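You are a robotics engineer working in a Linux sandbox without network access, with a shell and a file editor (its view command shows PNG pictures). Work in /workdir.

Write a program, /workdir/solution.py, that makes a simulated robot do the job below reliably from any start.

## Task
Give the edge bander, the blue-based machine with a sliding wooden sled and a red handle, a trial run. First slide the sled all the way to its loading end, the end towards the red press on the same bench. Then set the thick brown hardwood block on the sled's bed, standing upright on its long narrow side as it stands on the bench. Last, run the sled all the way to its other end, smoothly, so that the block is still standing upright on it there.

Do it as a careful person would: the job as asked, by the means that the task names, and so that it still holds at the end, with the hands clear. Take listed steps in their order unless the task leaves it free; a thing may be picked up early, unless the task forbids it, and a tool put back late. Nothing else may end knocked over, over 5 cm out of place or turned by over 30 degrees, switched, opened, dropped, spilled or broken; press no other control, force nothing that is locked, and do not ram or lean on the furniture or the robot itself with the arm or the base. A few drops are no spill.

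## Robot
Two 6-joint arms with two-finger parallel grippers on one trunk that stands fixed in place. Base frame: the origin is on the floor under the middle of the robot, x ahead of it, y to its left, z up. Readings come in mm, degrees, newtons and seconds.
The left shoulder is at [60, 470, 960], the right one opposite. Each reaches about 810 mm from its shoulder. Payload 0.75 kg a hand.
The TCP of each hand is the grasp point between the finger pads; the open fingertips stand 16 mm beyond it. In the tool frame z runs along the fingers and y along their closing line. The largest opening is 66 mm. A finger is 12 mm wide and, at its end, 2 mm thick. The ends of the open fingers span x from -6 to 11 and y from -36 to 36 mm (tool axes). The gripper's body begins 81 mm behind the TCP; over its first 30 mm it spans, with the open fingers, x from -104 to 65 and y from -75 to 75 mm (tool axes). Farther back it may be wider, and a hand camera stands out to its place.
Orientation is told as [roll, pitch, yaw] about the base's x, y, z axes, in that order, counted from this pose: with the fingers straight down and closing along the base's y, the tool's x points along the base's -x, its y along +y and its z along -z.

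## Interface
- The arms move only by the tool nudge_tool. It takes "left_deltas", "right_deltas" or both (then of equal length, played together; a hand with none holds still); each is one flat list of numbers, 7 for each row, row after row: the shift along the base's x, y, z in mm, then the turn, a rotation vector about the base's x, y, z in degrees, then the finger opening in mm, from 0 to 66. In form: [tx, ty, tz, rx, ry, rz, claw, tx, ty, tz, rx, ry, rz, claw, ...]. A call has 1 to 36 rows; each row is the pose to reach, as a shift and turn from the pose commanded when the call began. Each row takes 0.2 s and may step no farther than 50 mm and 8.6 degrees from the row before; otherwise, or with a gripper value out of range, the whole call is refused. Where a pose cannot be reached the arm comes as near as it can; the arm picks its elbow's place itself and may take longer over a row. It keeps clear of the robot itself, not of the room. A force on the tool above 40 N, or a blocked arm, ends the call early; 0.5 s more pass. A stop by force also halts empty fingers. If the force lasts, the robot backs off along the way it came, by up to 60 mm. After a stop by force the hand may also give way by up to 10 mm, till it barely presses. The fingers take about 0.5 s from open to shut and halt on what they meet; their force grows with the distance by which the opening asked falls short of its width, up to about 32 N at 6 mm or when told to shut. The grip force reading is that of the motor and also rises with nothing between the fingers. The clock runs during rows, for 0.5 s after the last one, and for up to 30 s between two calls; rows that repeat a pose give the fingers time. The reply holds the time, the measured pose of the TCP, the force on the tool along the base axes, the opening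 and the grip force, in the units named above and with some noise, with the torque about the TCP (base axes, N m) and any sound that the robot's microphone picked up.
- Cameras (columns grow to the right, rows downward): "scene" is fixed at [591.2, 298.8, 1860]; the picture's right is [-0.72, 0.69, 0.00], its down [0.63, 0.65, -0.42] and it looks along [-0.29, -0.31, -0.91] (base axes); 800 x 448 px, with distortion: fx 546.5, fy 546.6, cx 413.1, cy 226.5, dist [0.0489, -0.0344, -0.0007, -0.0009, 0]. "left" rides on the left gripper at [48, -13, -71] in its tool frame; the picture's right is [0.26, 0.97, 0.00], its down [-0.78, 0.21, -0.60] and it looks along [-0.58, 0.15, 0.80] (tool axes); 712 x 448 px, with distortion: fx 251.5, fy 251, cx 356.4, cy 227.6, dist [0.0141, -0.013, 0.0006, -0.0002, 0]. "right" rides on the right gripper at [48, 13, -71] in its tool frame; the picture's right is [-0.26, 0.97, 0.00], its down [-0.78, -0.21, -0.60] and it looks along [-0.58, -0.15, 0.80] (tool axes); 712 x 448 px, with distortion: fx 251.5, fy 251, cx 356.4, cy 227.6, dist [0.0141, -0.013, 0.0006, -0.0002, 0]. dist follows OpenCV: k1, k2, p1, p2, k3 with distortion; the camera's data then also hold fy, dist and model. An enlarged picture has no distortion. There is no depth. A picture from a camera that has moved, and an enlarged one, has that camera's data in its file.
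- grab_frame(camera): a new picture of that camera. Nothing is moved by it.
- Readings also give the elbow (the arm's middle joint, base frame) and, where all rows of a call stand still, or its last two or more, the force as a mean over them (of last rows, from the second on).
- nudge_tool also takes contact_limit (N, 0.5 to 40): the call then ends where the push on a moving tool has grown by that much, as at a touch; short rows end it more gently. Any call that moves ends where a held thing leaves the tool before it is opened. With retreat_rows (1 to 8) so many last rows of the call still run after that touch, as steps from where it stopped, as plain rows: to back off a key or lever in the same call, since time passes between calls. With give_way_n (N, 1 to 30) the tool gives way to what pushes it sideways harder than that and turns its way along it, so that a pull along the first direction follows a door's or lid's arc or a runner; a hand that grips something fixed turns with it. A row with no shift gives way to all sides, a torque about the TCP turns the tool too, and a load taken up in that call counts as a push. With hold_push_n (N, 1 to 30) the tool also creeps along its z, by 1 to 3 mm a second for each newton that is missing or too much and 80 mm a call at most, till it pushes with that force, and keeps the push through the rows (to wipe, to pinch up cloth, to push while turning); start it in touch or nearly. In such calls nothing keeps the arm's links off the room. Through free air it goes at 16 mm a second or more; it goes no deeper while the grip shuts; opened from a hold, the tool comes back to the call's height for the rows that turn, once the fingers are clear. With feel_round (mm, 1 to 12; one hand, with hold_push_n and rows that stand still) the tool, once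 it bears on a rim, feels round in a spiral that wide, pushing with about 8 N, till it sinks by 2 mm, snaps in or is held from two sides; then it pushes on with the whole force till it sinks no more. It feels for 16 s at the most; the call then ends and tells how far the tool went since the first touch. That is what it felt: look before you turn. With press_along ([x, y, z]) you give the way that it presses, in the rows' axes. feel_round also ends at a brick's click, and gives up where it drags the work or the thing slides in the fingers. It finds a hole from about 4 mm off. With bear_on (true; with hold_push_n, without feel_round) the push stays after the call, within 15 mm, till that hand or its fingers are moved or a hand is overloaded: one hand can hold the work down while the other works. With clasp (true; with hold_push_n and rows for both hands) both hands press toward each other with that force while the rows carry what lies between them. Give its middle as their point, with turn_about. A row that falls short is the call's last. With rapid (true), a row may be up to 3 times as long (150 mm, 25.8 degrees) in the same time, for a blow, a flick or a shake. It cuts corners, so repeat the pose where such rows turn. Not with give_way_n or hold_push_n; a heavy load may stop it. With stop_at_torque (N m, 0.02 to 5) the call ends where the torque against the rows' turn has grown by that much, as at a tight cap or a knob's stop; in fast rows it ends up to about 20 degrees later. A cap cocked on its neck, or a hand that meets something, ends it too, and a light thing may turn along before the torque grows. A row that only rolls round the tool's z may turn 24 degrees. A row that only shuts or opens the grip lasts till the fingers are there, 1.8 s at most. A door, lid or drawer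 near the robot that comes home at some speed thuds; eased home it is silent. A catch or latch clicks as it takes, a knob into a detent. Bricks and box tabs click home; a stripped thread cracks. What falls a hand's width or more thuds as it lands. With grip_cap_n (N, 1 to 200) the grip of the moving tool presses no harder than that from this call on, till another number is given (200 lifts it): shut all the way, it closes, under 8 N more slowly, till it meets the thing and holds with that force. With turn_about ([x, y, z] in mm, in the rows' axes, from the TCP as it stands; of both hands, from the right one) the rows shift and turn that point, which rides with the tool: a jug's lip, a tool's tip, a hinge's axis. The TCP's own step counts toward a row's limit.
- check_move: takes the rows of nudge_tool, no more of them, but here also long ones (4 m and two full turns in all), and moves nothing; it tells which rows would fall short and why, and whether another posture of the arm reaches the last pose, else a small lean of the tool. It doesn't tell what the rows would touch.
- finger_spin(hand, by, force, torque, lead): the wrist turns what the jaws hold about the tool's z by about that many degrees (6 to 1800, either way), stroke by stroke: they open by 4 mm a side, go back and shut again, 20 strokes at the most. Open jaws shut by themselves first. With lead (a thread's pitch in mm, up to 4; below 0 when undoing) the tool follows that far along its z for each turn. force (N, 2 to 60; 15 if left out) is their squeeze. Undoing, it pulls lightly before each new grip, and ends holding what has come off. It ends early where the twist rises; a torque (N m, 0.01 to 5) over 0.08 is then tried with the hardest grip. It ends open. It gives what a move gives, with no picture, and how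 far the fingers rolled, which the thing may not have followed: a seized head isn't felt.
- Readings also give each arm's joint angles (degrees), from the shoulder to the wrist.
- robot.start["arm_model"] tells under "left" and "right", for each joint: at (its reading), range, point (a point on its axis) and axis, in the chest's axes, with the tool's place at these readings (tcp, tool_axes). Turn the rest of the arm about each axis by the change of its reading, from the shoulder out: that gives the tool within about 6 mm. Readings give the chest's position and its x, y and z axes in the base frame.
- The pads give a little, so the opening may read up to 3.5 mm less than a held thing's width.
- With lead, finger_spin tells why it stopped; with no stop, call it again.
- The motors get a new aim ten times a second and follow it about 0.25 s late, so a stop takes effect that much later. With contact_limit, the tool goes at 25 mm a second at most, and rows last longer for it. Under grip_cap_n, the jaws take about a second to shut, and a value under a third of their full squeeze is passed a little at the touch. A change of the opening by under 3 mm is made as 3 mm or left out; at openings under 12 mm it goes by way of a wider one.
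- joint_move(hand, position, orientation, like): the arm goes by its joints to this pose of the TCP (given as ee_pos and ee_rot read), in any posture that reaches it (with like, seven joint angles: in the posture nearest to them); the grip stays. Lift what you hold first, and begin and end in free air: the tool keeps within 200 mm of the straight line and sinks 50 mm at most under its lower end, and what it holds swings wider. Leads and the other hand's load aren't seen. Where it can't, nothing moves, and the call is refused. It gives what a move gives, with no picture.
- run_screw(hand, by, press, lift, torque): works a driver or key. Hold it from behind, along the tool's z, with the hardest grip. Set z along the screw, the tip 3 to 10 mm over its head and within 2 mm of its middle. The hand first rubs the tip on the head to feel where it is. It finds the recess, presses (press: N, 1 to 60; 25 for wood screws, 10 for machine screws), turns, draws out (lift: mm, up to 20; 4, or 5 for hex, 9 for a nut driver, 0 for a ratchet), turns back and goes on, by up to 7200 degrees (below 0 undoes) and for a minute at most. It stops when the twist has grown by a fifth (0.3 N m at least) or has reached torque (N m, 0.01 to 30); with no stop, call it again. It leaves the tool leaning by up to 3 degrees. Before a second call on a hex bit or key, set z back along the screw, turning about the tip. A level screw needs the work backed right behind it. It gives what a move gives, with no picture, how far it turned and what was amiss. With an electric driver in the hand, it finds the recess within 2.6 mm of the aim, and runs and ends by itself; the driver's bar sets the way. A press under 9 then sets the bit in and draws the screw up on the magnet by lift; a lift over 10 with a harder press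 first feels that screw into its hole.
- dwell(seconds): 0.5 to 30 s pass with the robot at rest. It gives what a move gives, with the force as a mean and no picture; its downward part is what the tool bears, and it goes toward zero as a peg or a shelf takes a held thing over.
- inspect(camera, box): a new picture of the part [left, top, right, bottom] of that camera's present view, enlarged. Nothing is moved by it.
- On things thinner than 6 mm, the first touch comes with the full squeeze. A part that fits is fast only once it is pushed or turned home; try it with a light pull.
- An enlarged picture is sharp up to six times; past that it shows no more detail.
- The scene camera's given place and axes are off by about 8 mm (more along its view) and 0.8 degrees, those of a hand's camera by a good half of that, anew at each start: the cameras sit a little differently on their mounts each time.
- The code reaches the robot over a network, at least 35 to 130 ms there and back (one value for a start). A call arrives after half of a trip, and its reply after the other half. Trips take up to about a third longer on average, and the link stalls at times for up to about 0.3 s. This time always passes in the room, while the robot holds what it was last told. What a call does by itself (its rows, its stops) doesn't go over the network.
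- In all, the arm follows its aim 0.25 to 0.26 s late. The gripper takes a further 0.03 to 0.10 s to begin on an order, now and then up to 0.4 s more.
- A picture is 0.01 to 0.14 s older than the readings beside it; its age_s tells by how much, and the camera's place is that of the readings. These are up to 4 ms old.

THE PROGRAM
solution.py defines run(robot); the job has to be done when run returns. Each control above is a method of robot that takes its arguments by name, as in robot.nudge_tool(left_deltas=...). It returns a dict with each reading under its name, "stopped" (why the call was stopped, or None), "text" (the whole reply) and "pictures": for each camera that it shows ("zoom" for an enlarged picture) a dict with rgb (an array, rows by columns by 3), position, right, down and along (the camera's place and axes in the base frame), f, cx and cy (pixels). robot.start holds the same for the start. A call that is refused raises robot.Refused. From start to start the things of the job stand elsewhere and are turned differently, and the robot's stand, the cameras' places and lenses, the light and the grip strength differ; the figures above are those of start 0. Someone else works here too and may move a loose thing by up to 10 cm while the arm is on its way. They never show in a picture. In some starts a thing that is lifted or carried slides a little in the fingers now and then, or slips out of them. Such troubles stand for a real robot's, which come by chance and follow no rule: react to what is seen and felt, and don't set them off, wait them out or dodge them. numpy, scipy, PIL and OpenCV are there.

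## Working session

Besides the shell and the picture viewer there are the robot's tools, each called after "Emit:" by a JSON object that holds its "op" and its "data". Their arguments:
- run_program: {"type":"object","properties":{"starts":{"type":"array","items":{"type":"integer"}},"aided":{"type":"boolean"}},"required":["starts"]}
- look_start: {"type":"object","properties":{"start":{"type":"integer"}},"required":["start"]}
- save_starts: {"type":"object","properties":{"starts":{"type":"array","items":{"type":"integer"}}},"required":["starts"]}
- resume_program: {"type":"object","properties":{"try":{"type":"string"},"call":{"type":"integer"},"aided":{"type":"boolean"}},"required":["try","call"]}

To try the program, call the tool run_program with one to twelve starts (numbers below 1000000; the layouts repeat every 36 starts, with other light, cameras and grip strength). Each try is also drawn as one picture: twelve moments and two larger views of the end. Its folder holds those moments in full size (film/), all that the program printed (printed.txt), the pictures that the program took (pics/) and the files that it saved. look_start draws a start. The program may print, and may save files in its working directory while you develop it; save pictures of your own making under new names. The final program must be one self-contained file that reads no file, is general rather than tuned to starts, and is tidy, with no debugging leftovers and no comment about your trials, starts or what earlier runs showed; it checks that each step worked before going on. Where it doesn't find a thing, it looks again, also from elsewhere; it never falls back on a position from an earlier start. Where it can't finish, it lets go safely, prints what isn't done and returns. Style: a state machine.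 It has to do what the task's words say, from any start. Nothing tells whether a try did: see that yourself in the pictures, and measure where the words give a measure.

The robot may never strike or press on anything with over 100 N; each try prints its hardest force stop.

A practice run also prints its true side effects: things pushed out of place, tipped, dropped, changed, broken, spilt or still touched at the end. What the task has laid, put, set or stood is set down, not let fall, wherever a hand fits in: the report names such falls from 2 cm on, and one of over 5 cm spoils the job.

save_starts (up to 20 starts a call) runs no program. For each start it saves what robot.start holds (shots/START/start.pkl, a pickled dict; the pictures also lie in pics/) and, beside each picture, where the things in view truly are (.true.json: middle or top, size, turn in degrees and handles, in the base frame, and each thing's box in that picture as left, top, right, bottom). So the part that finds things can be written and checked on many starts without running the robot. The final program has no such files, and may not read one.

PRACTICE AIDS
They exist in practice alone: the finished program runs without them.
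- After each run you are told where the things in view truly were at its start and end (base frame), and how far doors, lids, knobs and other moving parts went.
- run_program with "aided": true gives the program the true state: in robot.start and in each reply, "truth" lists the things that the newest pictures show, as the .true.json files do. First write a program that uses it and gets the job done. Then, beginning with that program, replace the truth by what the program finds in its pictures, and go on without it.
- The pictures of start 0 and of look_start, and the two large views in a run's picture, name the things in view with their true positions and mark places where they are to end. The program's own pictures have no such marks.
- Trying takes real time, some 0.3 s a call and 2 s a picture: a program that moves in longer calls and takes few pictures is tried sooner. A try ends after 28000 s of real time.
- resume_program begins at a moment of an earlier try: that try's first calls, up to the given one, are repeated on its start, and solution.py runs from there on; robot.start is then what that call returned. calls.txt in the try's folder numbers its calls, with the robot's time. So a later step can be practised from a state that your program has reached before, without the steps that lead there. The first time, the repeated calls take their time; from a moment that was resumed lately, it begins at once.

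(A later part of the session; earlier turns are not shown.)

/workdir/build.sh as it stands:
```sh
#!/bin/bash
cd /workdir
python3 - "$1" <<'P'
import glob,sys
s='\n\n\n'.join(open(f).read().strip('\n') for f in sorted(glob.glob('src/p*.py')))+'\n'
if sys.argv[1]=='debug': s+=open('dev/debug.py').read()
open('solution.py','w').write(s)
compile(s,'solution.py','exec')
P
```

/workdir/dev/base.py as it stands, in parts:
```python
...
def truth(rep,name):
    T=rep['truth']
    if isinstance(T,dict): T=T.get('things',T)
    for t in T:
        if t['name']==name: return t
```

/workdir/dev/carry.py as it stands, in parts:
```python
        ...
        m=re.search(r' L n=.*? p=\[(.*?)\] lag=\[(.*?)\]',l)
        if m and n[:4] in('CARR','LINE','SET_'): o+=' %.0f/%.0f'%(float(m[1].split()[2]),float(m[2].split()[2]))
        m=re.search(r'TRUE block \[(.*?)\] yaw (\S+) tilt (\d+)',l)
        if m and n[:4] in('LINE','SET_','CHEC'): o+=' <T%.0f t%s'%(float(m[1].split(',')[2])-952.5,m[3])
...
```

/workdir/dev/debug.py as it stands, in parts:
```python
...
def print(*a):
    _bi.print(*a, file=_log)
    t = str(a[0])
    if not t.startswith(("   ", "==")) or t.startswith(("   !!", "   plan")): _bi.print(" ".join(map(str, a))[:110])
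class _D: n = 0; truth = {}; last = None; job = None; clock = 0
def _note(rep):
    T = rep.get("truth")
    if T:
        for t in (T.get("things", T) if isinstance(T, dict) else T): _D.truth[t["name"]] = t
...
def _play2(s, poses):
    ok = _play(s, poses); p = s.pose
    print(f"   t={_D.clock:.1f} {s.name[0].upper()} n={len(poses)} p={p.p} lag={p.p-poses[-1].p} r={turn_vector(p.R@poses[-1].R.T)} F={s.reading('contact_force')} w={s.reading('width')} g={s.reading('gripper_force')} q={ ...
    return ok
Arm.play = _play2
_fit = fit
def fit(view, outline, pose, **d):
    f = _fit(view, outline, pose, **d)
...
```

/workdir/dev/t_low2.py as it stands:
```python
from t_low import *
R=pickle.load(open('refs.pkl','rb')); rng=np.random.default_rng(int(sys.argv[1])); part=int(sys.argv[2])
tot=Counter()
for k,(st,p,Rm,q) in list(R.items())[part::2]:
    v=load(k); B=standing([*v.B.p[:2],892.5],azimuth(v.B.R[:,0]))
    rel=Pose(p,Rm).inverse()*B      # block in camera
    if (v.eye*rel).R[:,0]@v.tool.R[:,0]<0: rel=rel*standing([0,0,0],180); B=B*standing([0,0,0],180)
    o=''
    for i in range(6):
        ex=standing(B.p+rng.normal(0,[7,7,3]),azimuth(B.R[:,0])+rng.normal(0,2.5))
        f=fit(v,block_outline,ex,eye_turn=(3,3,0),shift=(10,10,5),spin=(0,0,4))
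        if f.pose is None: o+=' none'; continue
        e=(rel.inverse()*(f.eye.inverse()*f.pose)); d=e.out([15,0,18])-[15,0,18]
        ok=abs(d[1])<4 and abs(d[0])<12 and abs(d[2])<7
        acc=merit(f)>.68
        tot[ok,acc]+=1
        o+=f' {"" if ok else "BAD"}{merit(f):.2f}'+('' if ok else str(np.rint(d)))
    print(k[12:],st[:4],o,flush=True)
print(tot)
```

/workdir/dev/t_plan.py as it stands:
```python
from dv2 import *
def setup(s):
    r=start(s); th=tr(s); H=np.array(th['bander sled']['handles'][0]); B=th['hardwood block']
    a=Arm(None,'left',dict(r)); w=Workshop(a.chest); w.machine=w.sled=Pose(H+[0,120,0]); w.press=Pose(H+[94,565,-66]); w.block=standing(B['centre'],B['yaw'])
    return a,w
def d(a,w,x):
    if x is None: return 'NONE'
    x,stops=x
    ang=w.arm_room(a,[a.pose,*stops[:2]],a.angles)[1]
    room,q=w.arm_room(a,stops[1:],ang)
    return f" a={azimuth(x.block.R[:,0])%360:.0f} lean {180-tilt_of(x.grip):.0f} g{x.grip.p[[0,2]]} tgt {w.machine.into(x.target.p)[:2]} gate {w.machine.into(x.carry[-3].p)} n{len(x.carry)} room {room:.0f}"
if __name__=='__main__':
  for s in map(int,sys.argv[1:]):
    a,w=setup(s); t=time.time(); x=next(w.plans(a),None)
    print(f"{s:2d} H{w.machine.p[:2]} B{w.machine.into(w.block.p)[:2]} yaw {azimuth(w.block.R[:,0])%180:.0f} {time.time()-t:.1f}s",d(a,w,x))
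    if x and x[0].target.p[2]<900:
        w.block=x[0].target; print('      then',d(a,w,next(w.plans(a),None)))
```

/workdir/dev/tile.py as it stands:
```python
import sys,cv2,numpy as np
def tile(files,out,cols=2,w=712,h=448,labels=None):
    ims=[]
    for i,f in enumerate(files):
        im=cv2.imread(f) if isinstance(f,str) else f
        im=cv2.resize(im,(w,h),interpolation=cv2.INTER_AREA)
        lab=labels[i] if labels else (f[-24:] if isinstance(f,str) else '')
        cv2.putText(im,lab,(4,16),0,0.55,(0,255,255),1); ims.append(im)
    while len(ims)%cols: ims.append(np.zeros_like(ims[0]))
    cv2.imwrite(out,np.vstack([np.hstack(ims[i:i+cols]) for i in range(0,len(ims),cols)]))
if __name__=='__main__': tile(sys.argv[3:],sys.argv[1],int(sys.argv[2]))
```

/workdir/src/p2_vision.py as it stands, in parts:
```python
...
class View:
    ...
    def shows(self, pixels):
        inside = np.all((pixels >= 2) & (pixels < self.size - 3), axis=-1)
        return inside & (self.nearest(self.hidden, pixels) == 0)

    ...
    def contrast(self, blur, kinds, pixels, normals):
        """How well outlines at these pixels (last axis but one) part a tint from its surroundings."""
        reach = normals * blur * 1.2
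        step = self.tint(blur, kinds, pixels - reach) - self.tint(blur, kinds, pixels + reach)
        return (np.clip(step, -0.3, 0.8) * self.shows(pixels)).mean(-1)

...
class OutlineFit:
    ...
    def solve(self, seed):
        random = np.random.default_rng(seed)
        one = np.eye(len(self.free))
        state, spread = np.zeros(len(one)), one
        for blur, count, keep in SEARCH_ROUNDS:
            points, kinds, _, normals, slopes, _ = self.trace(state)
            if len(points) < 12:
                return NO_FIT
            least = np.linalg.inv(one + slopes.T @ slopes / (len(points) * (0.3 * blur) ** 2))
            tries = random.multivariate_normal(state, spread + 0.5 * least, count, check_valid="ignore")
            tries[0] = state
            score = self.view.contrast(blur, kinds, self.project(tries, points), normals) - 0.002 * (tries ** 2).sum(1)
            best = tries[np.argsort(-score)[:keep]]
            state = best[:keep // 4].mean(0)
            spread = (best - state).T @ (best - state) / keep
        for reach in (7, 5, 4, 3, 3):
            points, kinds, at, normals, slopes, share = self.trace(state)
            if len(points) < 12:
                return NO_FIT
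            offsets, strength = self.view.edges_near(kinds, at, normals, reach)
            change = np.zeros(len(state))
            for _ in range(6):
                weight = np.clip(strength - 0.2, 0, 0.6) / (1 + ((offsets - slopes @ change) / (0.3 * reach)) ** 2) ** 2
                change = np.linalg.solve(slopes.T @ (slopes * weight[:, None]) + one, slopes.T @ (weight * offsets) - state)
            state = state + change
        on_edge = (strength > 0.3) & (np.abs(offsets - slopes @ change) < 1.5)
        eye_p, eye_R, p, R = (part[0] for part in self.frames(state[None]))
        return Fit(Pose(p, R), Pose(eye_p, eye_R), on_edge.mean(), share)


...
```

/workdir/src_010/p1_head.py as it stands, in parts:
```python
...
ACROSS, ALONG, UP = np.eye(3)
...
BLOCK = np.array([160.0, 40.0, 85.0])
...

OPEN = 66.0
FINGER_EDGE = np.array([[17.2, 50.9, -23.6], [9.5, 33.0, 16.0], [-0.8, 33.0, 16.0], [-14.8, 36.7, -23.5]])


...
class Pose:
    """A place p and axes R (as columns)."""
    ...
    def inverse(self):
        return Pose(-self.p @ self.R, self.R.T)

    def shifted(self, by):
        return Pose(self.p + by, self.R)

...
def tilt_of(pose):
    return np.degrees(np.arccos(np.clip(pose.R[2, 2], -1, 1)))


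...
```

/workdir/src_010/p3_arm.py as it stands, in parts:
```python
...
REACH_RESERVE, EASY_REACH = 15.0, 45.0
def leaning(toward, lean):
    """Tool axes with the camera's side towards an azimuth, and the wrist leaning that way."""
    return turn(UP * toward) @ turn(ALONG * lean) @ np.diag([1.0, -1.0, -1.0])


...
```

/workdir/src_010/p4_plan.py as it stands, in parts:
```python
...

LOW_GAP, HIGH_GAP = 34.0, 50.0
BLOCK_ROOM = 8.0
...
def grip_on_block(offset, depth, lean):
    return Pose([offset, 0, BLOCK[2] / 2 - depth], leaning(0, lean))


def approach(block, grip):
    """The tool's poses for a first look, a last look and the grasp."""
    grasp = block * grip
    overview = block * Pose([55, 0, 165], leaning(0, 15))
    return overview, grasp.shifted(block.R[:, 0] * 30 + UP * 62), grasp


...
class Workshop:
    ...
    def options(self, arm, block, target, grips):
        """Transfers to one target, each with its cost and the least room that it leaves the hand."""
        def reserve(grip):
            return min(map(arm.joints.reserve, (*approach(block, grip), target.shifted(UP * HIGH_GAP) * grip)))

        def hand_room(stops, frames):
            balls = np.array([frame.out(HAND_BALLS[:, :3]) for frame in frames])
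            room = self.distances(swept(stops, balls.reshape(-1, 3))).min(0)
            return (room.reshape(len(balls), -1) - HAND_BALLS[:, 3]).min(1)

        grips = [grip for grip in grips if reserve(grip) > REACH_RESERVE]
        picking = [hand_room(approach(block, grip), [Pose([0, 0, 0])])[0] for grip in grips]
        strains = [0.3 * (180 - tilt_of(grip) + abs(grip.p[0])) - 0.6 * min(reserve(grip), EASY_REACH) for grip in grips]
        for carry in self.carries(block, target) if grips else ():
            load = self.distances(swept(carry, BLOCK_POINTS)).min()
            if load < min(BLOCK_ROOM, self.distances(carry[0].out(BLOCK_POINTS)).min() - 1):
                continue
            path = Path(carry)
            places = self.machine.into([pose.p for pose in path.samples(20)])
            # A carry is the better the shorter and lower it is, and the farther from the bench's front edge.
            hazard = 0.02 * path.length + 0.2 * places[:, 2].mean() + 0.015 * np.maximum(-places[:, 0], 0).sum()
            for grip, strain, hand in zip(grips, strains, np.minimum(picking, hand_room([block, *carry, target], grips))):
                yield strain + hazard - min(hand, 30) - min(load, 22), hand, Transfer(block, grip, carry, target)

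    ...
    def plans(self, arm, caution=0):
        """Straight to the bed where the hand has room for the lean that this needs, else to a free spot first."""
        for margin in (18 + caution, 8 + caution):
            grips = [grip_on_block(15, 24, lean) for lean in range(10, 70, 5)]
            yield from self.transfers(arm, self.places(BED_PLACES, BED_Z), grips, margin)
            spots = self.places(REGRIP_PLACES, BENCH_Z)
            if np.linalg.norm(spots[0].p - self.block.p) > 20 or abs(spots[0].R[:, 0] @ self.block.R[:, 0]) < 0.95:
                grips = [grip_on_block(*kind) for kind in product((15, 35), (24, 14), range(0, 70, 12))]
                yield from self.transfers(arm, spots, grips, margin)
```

```bash
cd /workdir && python3 - <<'E'
p='src/p2_vision.py'; s=open(p).read()
s=s.replace('''        return (np.clip(step, -0.3, 0.8) * self.shows(pixels)).mean(-1)''','''        shown = self.shows(pixels)
        return (np.clip(step, -0.3, 0.8) * shown).mean(-1) / np.maximum(shown.mean(-1), 0.6)''')
s=s.replace('''        state, spread = np.zeros(len(one)), one
''','''        state, spread = random.normal(size=len(one)) * (seed > 0), one
''')
open(p,'w').write(s)
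E
cd dev; export OMP_NUM_THREADS=1; time (python3 t_low2.py 0 0 > a.txt & python3 t_low2.py 1 1 > b.txt; wait); cat a.txt b.txt | grep "BAD\|Counter"
```

```text
Counter({(np.True_, np.True_): 132})
Counter({(np.True_, np.True_): 126})
real	0m52.464s
user	1m38.302s
sys	0m3.436s
```

```bash
cd /workdir/dev && ls; ls ../shots | tr '\n' ' '; cat t_press.py; cat ../runs/010_start125/log.txt | sed -n '/== GRIP_BLOCK/,/== APPROACH/p' | head -30 | cut -c1-260
```

```text
a.txt
b.txt
base.py
cal1.py
cal2.py
cal3.py
cal4.py
cal5.py
cal6.py
cal7.py
cal8.py
cal9.py
carry.py
dbg1.py
dbg2.py
dbg3.py
debug.py
dv.py
dv2.py
e1.py
e2.py
e3.py
feat.py
kin.py
m0.png
m1.png
m2.png
m3.png
o1.txt
o2.txt
ortho.py
play1.py
refs.pkl
t.png
t0.png
t_kin.py
t_low.py
t_low2.py
t_mach.py
t_mc.py
t_plan.py
t_press.py
t_scene.py
table.py
tile.py
vis.py
0 1 10 11 12 13 14 15 16 17 18 19 2 20 21 22 23 24 25 26 27 28 29 3 30 31 32 33 34 35 4 5 6 7 8 9 exec(open('/workdir/dev/dv2.py').read())
ims=[]
for f in sorted(glob.glob('runs/0*/v01left.pkl')):
    v=load(f)
    if 'machine' not in v.shop or not hasattr(v,'S'): continue
    M=Pose(v.S.p+[0,120,0]); P=M*Pose([94,445,-66]); m=v.shop['machine']
    red=red_on_bench(v,m,1)
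    F=find_press(v,m,red[np.argmin(m.into(red)[:,:2].sum(1))])
    im=big(v,1); dots(im,v,F.eye,F.pose,control_outline)
    print(f,round(F.quality,2),round(F.share,2),F.pose.p-P.p,turn_vector(F.eye.R@v.eye.R.T),'mach err',m.p-M.p)
    ims+=[im[60:360,200:540]]
tile(ims[:12],'dev/t.png',4,425,375)
== GRIP_BLOCK t=59.5
   t=61.1 L n=4 p=[409.7 384.5 907.8] lag=[-1.4 -1.6  5.9] r=[ 0.4 -0.5 -0.6] F=[ 0.5 -2.3  6.4] w=39.7 g=23.3 q=[ 32  19 104 -35  82 132]
== CARRY_BLOCK t=61.1
   t=63.2 L n=8 p=[407.8 387.8 935.7] lag=[ -3.3   1.7 -12.2] r=[ 1.6  1.8 -0.8] F=[  0.4  -0.6 -11.7] w=39.7 g=22.9 q=[ 32  17 101 -34  87 128]
   t=64.8 L n=5 p=[408.  387.5 945.5] lag=[ -3.1   1.4 -11.5] r=[ 1.7  1.9 -0.7] F=[ -1.1   0.5 -12.6] w=39.7 g=22.9 q=[ 32  16 100 -34  88 127]
   !! t=70 stopped in row 23 (left hand): the held thing left the tool; the commanded pose is now the measured one | []
   t=70.4 L n=23 p=[398.  366.4 958. ] lag=[1.5 2.5 6.9] r=[-0.4 -0.7 -0.3] F=[ 2.2 -1.1  1.9] w=0.0 g=18.1 q=[ 25 -17 139 -42  23  59] FAILED
== RELEASE_BLOCK t=70.4
   t=72.1 L n=4 p=[397.7 365.6 957.5] lag=[-0.3 -0.8 -0.5] r=[-0.   0.2 -0.2] F=[ 2.1 -2.1  2.2] w=66.0 g=0.0 q=[ 25 -17 139 -41  22  58]
   t=75.1 L n=12 p=[ 363.2  365.5 1031.3] lag=[ 0.2 -0.8 -6.7] r=[ 0.5  1.  -0. ] F=[ 2.5  0.7 -9.6] w=66.0 g=0.0 q=[ 30 -29 133 -27  41  44]
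== FIND_BLOCK t=75.1
   pic 11scene TRUE block [410.0, 361.0, 892.0] yaw -3.0 tilt 0 sled [392.0, 40.0, 916.0] s=0.0
   fit block [find_block] q=0.61 sh=1.00 p=[404.4 359.  894.1] yaw=175.8 tilt=0.0 d=[-5.  -2.3  0. ] eye=[0. 0. 0.]
   fit block [find_block] q=0.61 sh=1.00 p=[404.4 359.  894.1] yaw=175.8 tilt=0.0 d=[-5.  -1.7  0. ] eye=[0. 0. 0.]
   fit block [find_block] q=0.42 sh=1.00 p=[805.1 373.1 893.9] yaw=89.1 tilt=0.0 d=[-0.2  2.6 -0.2] eye=[0. 0. 0.]
   t=80.7 L n=9 p=[ 322.1  350.2 1068.7] lag=[-0.4 -0.3  0.2] r=[-0.  -0.3  0.1] F=[-7.7  5.2 -8.6] w=66.0 g=0.1 q=[ 28 -20 110  -5  80  26]
   pic 12left TRUE block [410.0, 361.0, 892.0] yaw -3.0 tilt 0 sled [392.0, 40.0, 916.0] s=0.0
   fit block [find_block] q=0.87 sh=1.00 p=[412.4 362.3 891.2] yaw=-1.0 tilt=0.0 d=[ 8.9  1.1 -2.8] eye=[-0.2 -1.9 -0. ]
   fit block [find_block] q=0.87 sh=1.00 p=[412.5 362.3 891.2] yaw=-1.0 tilt=0.0 d=[ 9.   0.6 -2.9] eye=[-0.2 -1.9  0. ]
   fit block [find_block] q=0.30 sh=1.00 p=[656.4 439.2 894.1] yaw=72.6 tilt=0.0 d=[0.6 1.9 0.1] eye=[-0.2  0.4  0. ]
== APPROACH_BLOCK t=80.7
== GRIP_BLOCK t=95.5
   t=97.1 L n=4 p=[396.8 364.9 909.9] lag=[ 0.7 -1.   4.2] r=[-0.3 -0.6 -0.2] F=[-4.5  0.   4. ] w=39.8 g=23.1 q=[ 25  -9 142 -58  17  76]
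== CARRY_BLOCK t=97.1
   t=99.2 L n=8 p=[391.7 366.3 939.3] lag=[ -4.4   0.4 -12.4] r=[0.7 1.9 0.1] F=[  2.8   1.5 -14.4] w=39.7 g=23.1 q=[ 26 -14 138 -36  25  54]
   t=104.4 L n=23 p=[415.2 344.2 957.6] lag=[-2.5  0.4 -2.4] r=[-0.1  1.4 -0.2] F=[-13.3  -1.5  -4.7] w=39.7 g=22.4 q=[  -1    7  111   44   71 -110]
   t=106.9 L n=10 p=[ 419.8  343.4 1026.5] lag=[  2.1  -0.4 -14.3] r=[-0.1  3.2 -0.1] F=[  0.6  -1.  -12.9] w=39.7 g=22.7 q=[ -1   4 101  42  82 -99]
   t=111.1 L n=18 p=[ 496.8   66.6 1031.1] lag=[ 1.5  2.7 -9.7] r=[ 0.6  1.6 -0.4] F=[-22.2  14.2 -11.3] w=39.7 g=23.0 q=[ 32  34  54  35  72 -64]
== LINE_UP_BLOCK t=111.1
   pic 15right TRUE block [496.0, 50.0, 1012.0] yaw -91.0 tilt 2 sled [392.0, 40.0, 916.0] s=0.0
```

```bash
cd /workdir/dev && ls ../runs/010_start132/ | grep jpg | tr '\n' ' '; sed -n '/== ALIGN/,/== RELEASE_BLOCK/p' ../runs/010_start132/log.txt | cut -c1-190; python3 tile.py t.png 2 ../runs/010_start132/f12right_block.jpg ../runs/010_start108/f14right_block.jpg ../runs/010_start130/f12right_block.jpg ../runs/010_start136/f14right_block.jpg; ls ../runs/010_start132/pics | grep png | tr '\n' ' '
```

```text
f01scene_foot.jpg f01scene_sled.jpg f02right_sled.jpg f03left_control.jpg f04right_sled.jpg f05right_sled.jpg f06scene_sled.jpg f07scene_block.jpg f08left_block.jpg f09left_block.jpg f10right_block.jpg f10right_sled.jpg f11right_block.jpg f11right_sled.jpg f12right_block.jpg f12right_sled.jpg f13right_block.jpg f13right_sled.jpg f14right_sled.jpg f15right_sled.jpg f16right_block.jpg f16right_sled.jpg == ALIGN_FINGERS t=46.4
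   t=49.4 L n=10 p=[492.2 242.7 975.1] lag=[-0.8  3.   7.4] r=[-0.1 -0.4 -0.6] F=[ 3.2 -3.3  6.7] w=66.1 g=0.1 q=[ 42  32  69 -38  90 107]
   pic 09left TRUE block [515.0, 278.0, 892.0] yaw 58.0 tilt 0 sled [392.0, -10.0, 916.0] s=0.0
   fit block [see_block] q=0.95 sh=0.65 p=[512.6 280.6 886.4] yaw=-118.9 tilt=0.0 d=[ 1.  -1.5 -3.5] eye=[-0.5 -0.6 -0. ]
   t=52.8 L n=12 p=[502.6 264.3 904.9] lag=[-3.5 -0.2  7.5] r=[-0.2 -0.5 -0.7] F=[ 2.8 -3.5  6.8] w=66.1 g=0.0 q=[ 40  35  78 -40  80 112]
== GRIP_BLOCK t=52.8
   t=54.4 L n=4 p=[503.  264.7 904.8] lag=[-3.1  0.2  7.4] r=[ 0.  -0.7 -0.7] F=[-8.7  7.6  3.9] w=39.9 g=26.3 q=[ 40  35  78 -40  80 112]
== CARRY_BLOCK t=54.4
   t=56.6 L n=8 p=[500.2 267.2 920.1] lag=[ -5.9   2.7 -23.3] r=[ 2.   2.3 -0.9] F=[ -1.4   0.9 -13.1] w=39.9 g=26.1 q=[ 40  35  75 -39  85 108]
   t=58.4 L n=6 p=[501.4 266.5 945.9] lag=[ -4.7   2.  -19.2] r=[ 1.9  2.  -0.9] F=[  0.8  -1.6 -10.3] w=39.5 g=25.5 q=[ 40  33  72 -39  88 106]
   t=63.0 L n=20 p=[498.7 281.3 946.3] lag=[ -3.1   1.6 -15.3] r=[ 0.6  2.5 -0.6] F=[ 16.8 -11.   -4.9] w=39.5 g=25.8 q=[ 28   7 113 -28  24  41]
   t=67.6 L n=20 p=[511.7 297.  959.5] lag=[-5.9  1.7 -2.1] r=[-0.3  2.2 -0.8] F=[-19.7   1.   -5. ] w=39.5 g=26.2 q=[  5  20  93  46  65 -96]
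   t=70.2 L n=10 p=[ 516.8  297.5 1014.4] lag=[ -0.8   2.2 -23.1] r=[ 0.3  4.5 -0.8] F=[ -0.1  -0.8 -13.1] w=39.5 g=26.1 q=[  5  19  83  42  74 -87]
   t=71.8 L n=5 p=[ 517.8  297.1 1027.1] lag=[  0.2   1.8 -22.3] r=[ 0.2  4.5 -0.9] F=[  0.4  -1.1 -13.9] w=39.5 g=26.2 q=[  5  18  81  42  76 -85]
   t=75.8 L n=17 p=[ 497.1   27.7 1038.6] lag=[ 0.5  4.4 -7.1] r=[ 0.7  2.  -0.8] F=[-24.8  19.4 -14.5] w=39.5 g=25.5 q=[ 38  35  52  28  64 -51]
== LINE_UP_BLOCK t=75.8
   pic 10right TRUE block [504.0, 12.0, 981.0] yaw -84.0 tilt 8 sled [392.0, -10.0, 916.0] s=0.0
   fit sled [see_load] q=0.84 sh=0.79 p=[393.4 -11.7 918.3] yaw=-0.0 tilt=0.0 d=[0. 0. 0.] eye=[ 0.8 -0.9  1.6]
   fit block [see_load] q=0.81 sh=0.98 p=[507.6  11.4 980.5] yaw=95.6 tilt=7.7 d=[  7.    2.5 -39.5] eye=[0. 0. 0.]
   t=78.5 L n=7 p=[ 489.9   20.3 1041. ] lag=[  1.5   2.2 -23.1] r=[ 1.7  3.2 -0.7] F=[-11.4  10.8 -13.4] w=39.5 g=25.8 q=[ 39  35  51  25  64 -46]
== SET_BLOCK t=78.5
   pic 11right TRUE block [497.0, 7.0, 983.0] yaw -81.0 tilt 9 sled [392.0, -10.0, 916.0] s=0.0
   fit sled [see_load] q=0.89 sh=0.75 p=[393.4 -11.7 918.3] yaw=-0.0 tilt=0.0 d=[0. 0. 0.] eye=[ 0.9 -0.9  1.6]
   fit block [see_load] q=0.82 sh=0.96 p=[500.6   4.8 982.8] yaw=99.1 tilt=9.6 d=[ 0.6 -0.8  0.4] eye=[0. 0. 0.]
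   t=80.9 L n=5 p=[ 491.1   19.7 1040.8] lag=[  2.7   1.6 -17.4] r=[ 1.6  2.7 -0.7] F=[ 17.4 -13.7   4.7] w=39.5 g=25.5 q=[ 39  35  51  25  64 -46]
   t=82.3 L n=4 p=[ 491.3   19.6 1038.9] lag=[  2.9   1.5 -16.3] r=[ 1.5  2.6 -0.6] F=[ 16.9 -11.8   4.7] w=39.5 g=25.6 q=[ 39  35  52  25  63 -46]
   t=83.7 L n=4 p=[ 490.8   19.7 1033.1] lag=[  2.4   1.6 -19.1] r=[ 1.7  2.8 -0.7] F=[14.4 -9.8  2.5] w=39.5 g=26.1 q=[ 39  35  52  25  63 -47]
   t=85.1 L n=4 p=[ 490.2   20.1 1026. ] lag=[  1.8   2.  -23.2] r=[ 1.9  3.2 -0.7] F=[ 21.2 -16.6   3.6] w=39.5 g=26.0 q=[ 39  34  54  25  62 -47]
   t=86.5 L n=4 p=[ 490.5   20.1 1023.9] lag=[  2.1   2.  -22.3] r=[ 1.7  3.  -0.6] F=[ 21.3 -15.9   4.4] w=39.5 g=25.3 q=[ 39  34  54  26  61 -48]
   t=87.8 L n=4 p=[ 490.3   19.5 1022.2] lag=[  1.9   1.4 -21. ] r=[ 1.8  2.9 -0.6] F=[ 18.2 -14.3   4. ] w=39.5 g=25.8 q=[ 39  34  55  26  61 -48]
   t=89.2 L n=4 p=[ 490.3   19.3 1019.2] lag=[  1.9   1.2 -21. ] r=[ 1.5  3.  -0.7] F=[ 22.4 -18.1   4.8] w=39.5 g=25.9 q=[ 39  34  55  26  60 -48]
   t=90.7 L n=4 p=[ 490.1   19.6 1015.8] lag=[  1.7   1.5 -21.4] r=[ 1.6  3.1 -0.7] F=[ 18.7 -13.9   3.4] w=39.5 g=26.3 q=[ 39  34  56  26  60 -48]
   t=92.1 L n=4 p=[ 490.    19.3 1013.4] lag=[  1.6   1.2 -20.8] r=[ 1.5  3.  -0.6] F=[ 21.2 -17.3   4.3] w=39.5 g=25.9 q=[ 39  34  57  26  59 -49]
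   t=93.7 L n=4 p=[ 489.8   19.8 1011.2] lag=[  1.4   1.7 -20. ] r=[ 1.5  3.  -0.6] F=[ 23.3 -17.7   4.9] w=39.5 g=26.0 q=[ 39  34  57  26  59 -49]
   t=95.0 L n=4 p=[ 489.6   19.8 1011.2] lag=[  1.2   1.7 -17. ] r=[ 1.4  2.8 -0.6] F=[ 23.4 -18.2   7. ] w=39.5 g=25.8 q=[ 39  34  58  27  58 -49]
   t=96.4 L n=4 p=[ 489.4   19.8 1011.2] lag=[  1.    1.7 -14. ] r=[ 1.1  2.6 -0.7] F=[ 21.8 -17.    7.2] w=39.5 g=26.2 q=[ 39  34  58  27  58 -50]
   pic 12right TRUE block [497.0, 1.0, 955.0] yaw -82.0 tilt 5 sled [392.0, -10.0, 916.0] s=0.1
   fit sled [see_load] q=0.87 sh=0.74 p=[393.4 -11.7 918.3] yaw=-0.0 tilt=0.0 d=[0. 0. 0.] eye=[ 0.9 -0.9  1.6]
   fit block [see_load] q=0.88 sh=1.00 p=[501.2   0.1 954. ] yaw=98.5 tilt=5.7 d=[ 0.5 -3.6  0.7] eye=[0. 0. 0.]
== RELEASE_BLOCK t=96.4
000_left.png 000_right.png 000_scene.png 001_scene.png 005_right.png 007_left.png 010_right.png 023_right.png 025_scene.png 026_scene.png 030_left.png 032_left.png 046_right.png 048_right.png 064_right.png 070_right.png 074_right.png 087_right.png 090_right.png 
```

View /workdir/dev/t.png

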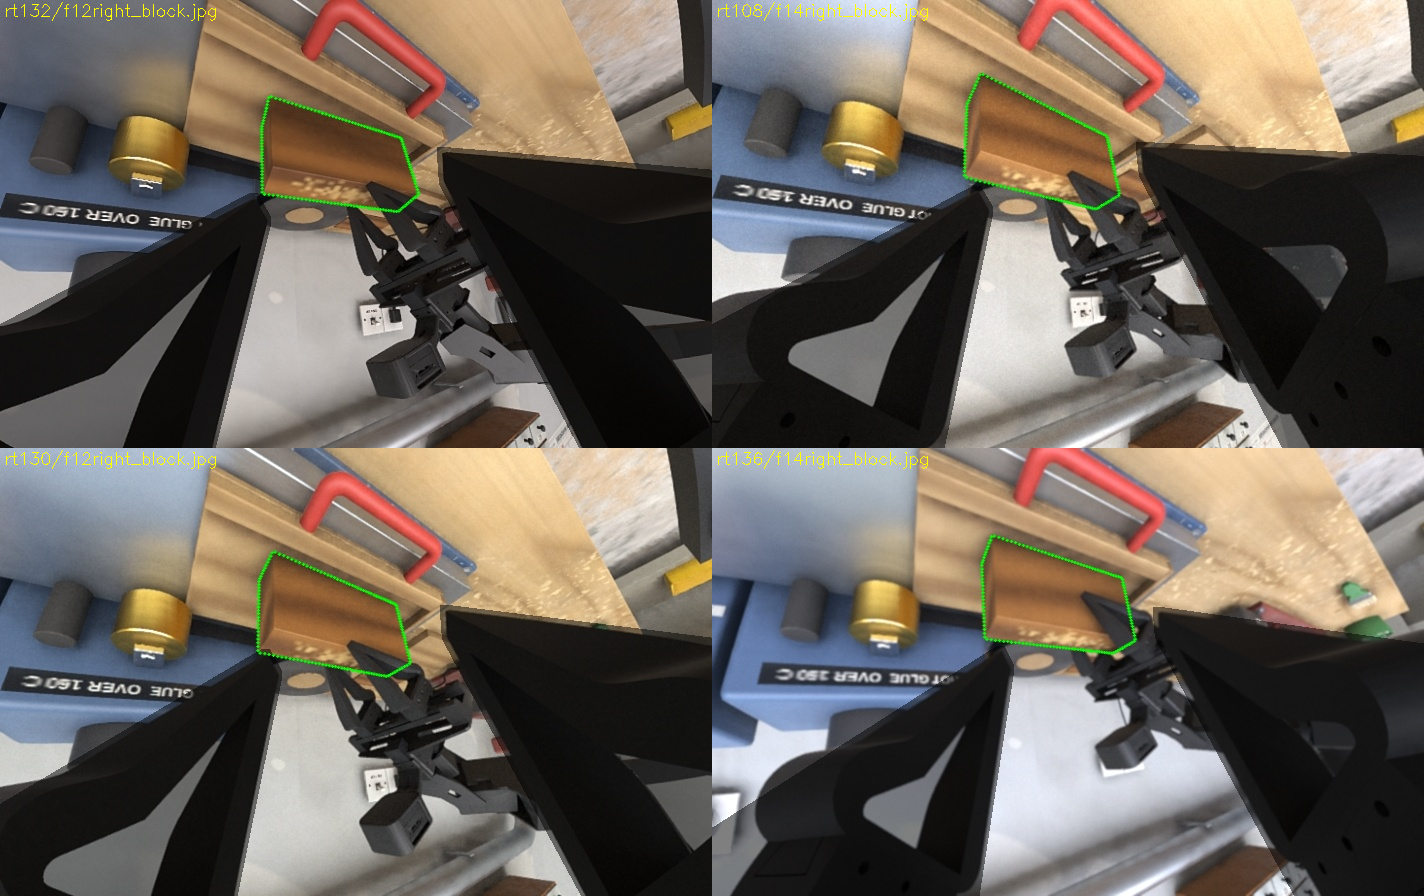

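```bash
cd /workdir && python3 - <<'E'
p='src/p4_plan.py'; s=open(p).read()
s=s.replace("LOW_GAP, HIGH_GAP = 34.0, 50.0","LOW_GAP, HIGH_GAP = 44.0, 60.0")
s=s.replace('''    grasp = block * grip
    overview = block * Pose([55, 0, 165], leaning(0, 15))
    return overview, grasp.shifted(block.R[:, 0] * 30 + UP * 62), grasp
''','''    sunk = max(0, 24 - grip.R[2] @ CAMERA)
    overview = Pose([55, 0, 165], leaning(0, 10))
    last_look = Pose([grip.p[0] + 30, 0, BLOCK[2] / 2 + 38 + sunk], grip.R)
    return block * overview, block * last_look, block * grip
''')
s=s.replace("grips = [grip_on_block(15, 24, lean) for lean in range(10, 70, 5)]","grips = [grip_on_block(15, depth, lean) for depth in (34, 24) for lean in range(10, 70, 5)]")
s=s.replace("product((15, 35), (24, 14), range(0, 70, 12))","product((15, 35), (34, 20), range(0, 70, 12))")
s=s.replace("strains = [0.3 * (180 - tilt_of(grip) + abs(grip.p[0])) - 0.6 * min(reserve(grip), EASY_REACH) for grip in grips]",
"strains = [0.3 * (180 - tilt_of(grip) + grip.p[0]) + 1.2 * grip.p[2] - 0.6 * min(reserve(grip), EASY_REACH)\n                   for grip in grips]")
open(p,'w').write(s)
p='src/p1_head.py'; s=open(p).read()
s=s.replace("OPEN = 66.0\n","OPEN = 66.0\nCAMERA = np.array([48.0, 0.0, -71.0])\n")
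open(p,'w').write(s)
E
cd dev; export OMP_NUM_THREADS=1; (python3 t_plan.py $(seq 0 17) > a.txt & python3 t_plan.py $(seq 18 35) > b.txt; wait); cat a.txt b.txt | cut -c1-150
```

```text
 0 H[392.  40.] B[-77. 307.] yaw 91 5.1s  a=91 lean 40 g[15.   8.5] tgt [106.  10.] gate [ 20. 290.  20.] n6 room 19
 1 H[392. -10.] B[-72. 396.] yaw 96 4.0s  a=96 lean 55 g[15.   8.5] tgt [106.  10.] gate [ 20. 290.  20.] n6 room 20
 2 H[392. -60.] B[ 55. 278.] yaw 4 1.4s  a=184 lean 55 g[15.   8.5] tgt [106.  18.] gate [106.   18.   96.5] n5 room 20
 3 H[342. -60.] B[-31. 228.] yaw 97 2.7s  a=97 lean 50 g[15.   8.5] tgt [106.  10.] gate [106.   10.   96.5] n5 room 20
 4 H[392. -60.] B[-43. 294.] yaw 100 2.9s  a=100 lean 55 g[15.   8.5] tgt [106.  18.] gate [ 20. 290.  20.] n6 room 20
 5 H[392. -10.] B[-41. 270.] yaw 81 3.6s  a=81 lean 55 g[15.   8.5] tgt [106.  10.] gate [ 20. 290.  20.] n6 room 20
 6 H[442. -10.] B[ 16. 290.] yaw 92 1.6s  a=92 lean 50 g[15.   8.5] tgt [106.  18.] gate [ 20. 290.  20.] n6 room 19
 7 H[392. -10.] B[-67. 186.] yaw 83 3.3s  a=83 lean 55 g[15.   8.5] tgt [106.  10.] gate [106.   10.   96.5] n5 room 20
 8 H[392. -60.] B[ 87. 287.] yaw 69 3.9s  a=69 lean 0 g[15.   8.5] tgt [-15. 285.] gate [-15.  285.   20.5] n5 room 34
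      then  a=90 lean 55 g[15.   8.5] tgt [106.  18.] gate [ 20.  290.   20.5] n6 room 20
 9 H[442. -10.] B[-31. 226.] yaw 72 2.2s  a=72 lean 55 g[15.   8.5] tgt [106.  18.] gate [106.   18.   96.5] n5 room 20
10 H[392. -10.] B[-20. 250.] yaw 84 3.3s  a=84 lean 55 g[15.   8.5] tgt [106.  10.] gate [106.   10.   96.5] n5 room 20
11 H[442. -10.] B[ 53. 237.] yaw 24 1.9s  a=204 lean 0 g[15.  22.5] tgt [-15. 285.] gate [-15.  285.   20.5] n5 room 24
      then  a=90 lean 55 g[15.   8.5] tgt [106.  18.] gate [ 20.  290.   20.5] n6 room 20
12 H[392. -10.] B[-67. 361.] yaw 79 3.9s  a=79 lean 55 g[15.   8.5] tgt [106.  10.] gate [ 20. 290.  20.] n5 room 20
13 H[442. -10.] B[-29. 288.] yaw 70 2.6s  a=70 lean 55 g[15.   8.5] tgt [106.  18.] gate [ 20. 290.  20.] n5 room 20
14 H[442. -60.] B[-37. 211.] yaw 50 0.8s  a=50 lean 60 g[15.  18.5] tgt [106.  18.] gate [106.   18.   96.5] n5 room 25
15 H[342. -60.] B[ 83. 343.] yaw 65 3.9s  a=245 lean 50 g[15.   8.5] tgt [106.  10.] gate [ 20. 290.  20.] n5 room 20
16 H[392.  40.] B[-39. 347.] yaw 76 5.7s  a=76 lean 40 g[15.   8.5] tgt [106.  10.] gate [ 20. 290.  20.] n6 room 19
17 H[392.  40.] B[ 20. 358.] yaw 86 7.1s  a=266 lean 40 g[15.   8.5] tgt [106.  10.] gate [ 20. 290.  20.] n5 room 18
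18 H[392. -60.] B[ 44. 306.] yaw 84 3.1s  a=264 lean 45 g[15.  18.5] tgt [106.  18.] gate [ 20. 290.  20.] n5 room 24
19 H[442. -60.] B[ 14. 440.] yaw 105 2.6s  a=285 lean 24 g[35.   8.5] tgt [-15. 285.] gate [ 20.  290.   20.5] n5 room 28
      then  a=90 lean 60 g[15.  18.5] tgt [106.  18.] gate [ 20.  290.   20.5] n6 room 25
20 H[342. -60.] B[  3. 364.] yaw 126 4.2s  a=126 lean 50 g[15.   8.5] tgt [106.  10.] gate [ 20. 290.  20.] n5 room 20
21 H[442. -10.] B[-16. 367.] yaw 121 2.7s  a=121 lean 55 g[15.   8.5] tgt [106.  18.] gate [ 20. 290.  20.] n5 room 20
22 H[392. -10.] B[  4. 322.] yaw 109 3.7s  a=109 lean 55 g[15.   8.5] tgt [106.  10.] gate [ 20. 290.  20.] n6 room 20
23 H[442. -10.] B[ 84. 337.] yaw 170 1.1s  a=170 lean 55 g[15.   8.5] tgt [106.  18.] gate [106.   18.   96.5] n5 room 20
24 H[392. -10.] B[123. 288.] yaw 58 2.6s  a=238 lean 40 g[15.   8.5] tgt [106.  18.] gate [123. 288.  20.] n6 room 18
25 H[ 392. -110.] B[ 21. 415.] yaw 102 3.7s  a=282 lean 24 g[15.   8.5] tgt [-15. 285.] gate [-15.  285.   20.5] n5 room 33
      then  a=90 lean 60 g[15.  18.5] tgt [106.  18.] gate [ 20.  290.   20.5] n6 room 25
26 H[442. -60.] B[ 65. 350.] yaw 119 1.7s  a=119 lean 0 g[15.   8.5] tgt [-15. 285.] gate [-15.  285.   20.5] n5 room 16
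      then  a=90 lean 60 g[15.  18.5] tgt [106.  18.] gate [ 20.  290.   20.5] n6 room 25
27 H[442. -60.] B[ 42. 243.] yaw 177 0.4s  a=177 lean 60 g[15.  18.5] tgt [106.  18.] gate [106.   18.   96.5] n5 room 26
28 H[392.  40.] B[ 31. 259.] yaw 151 3.2s  a=151 lean 40 g[15.   8.5] tgt [106.  10.] gate [ 20. 290.  20.] n5 room 19
29 H[392. -10.] B[-29. 407.] yaw 26 3.9s  a=206 lean 55 g[15.   8.5] tgt [106.  10.] gate [106.   10.   96.5] n5 room 20
30 H[342. -60.] B[ 98. 276.] yaw 138 1.3s  a=138 lean 50 g[15.   8.5] tgt [106.  10.] gate [ 20. 290.  20.] n5 room 20
31 H[392.  40.] B[ 54. 258.] yaw 166 2.7s  a=166 lean 40 g[15.   8.5] tgt [106.  10.] gate [ 20. 290.  20.] n5 room 19
32 H[342. -60.] B[  9. 344.] yaw 34 3.8s  a=214 lean 50 g[15.   8.5] tgt [106.  10.] gate [ 20. 290.  20.] n5 room 19
33 H[392. -60.] B[-37. 282.] yaw 155 1.9s  a=155 lean 55 g[15.   8.5] tgt [106.  18.] gate [106.   18.   96.5] n5 room 20
34 H[392. -60.] B[ 13. 266.] yaw 32 2.9s  a=32 lean 55 g[15.   8.5] tgt [106.  18.] gate [106.   18.   96.5] n5 room 20
35 H[392. -10.] B[-27. 337.] yaw 63 3.8s  a=63 lean 45 g[15.   8.5] tgt [106.  18.] gate [ 20. 290.  20.] n6 room 19
```

```bash
cd /workdir && python3 - <<'E'
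p='dev/debug.py'; s=open(p).read()
s=s.replace('''+ ("" if ok else " FAILED"))
    return ok''','''+ ("" if ok else " FAILED"))
    if s.name == "left" and _D.job.hold and _D.truth and len(poses) > 4:
        _note(s.robot.r.grab_frame(camera="scene")); b = _D.truth["hardwood block"]
        print("   held", b["centre"], "yaw", b["yaw"], "tilt", b["tilt"], "dz %.0f" % (b["centre"][2] - (p * _D.job.hold.inverse()).p[2]))
    return ok''')
open(p,'w').write(s)
p='dev/carry.py'; s=open(p).read()
s=s.replace('''        m=re.search(r'TRUE block''','''        m=re.search(r'held \\[(.*?)\\] yaw \\S+ tilt (\\d+) dz (\\S+)',l)
        if m and n[:4]=='CARR': o+='(h%.0f,t%s,dz%s)'%(float(m[1].split(',')[2])-892.5,m[2],m[3])
        m=re.search(r'TRUE block''',1)
s=s.replace("if m and n[:4] in('CARR','LINE','SET_'): o+=' %.0f/%.0f'%(float(m[1].split()[2]),float(m[2].split()[2]))","if m and n[:4] in('CARR',): o+=' '\n        if m and n[:4] in('LINE','SET_'): o+='.'")
open(p,'w').write(s)
E
./build.sh debug
```

```text
(no output)
```

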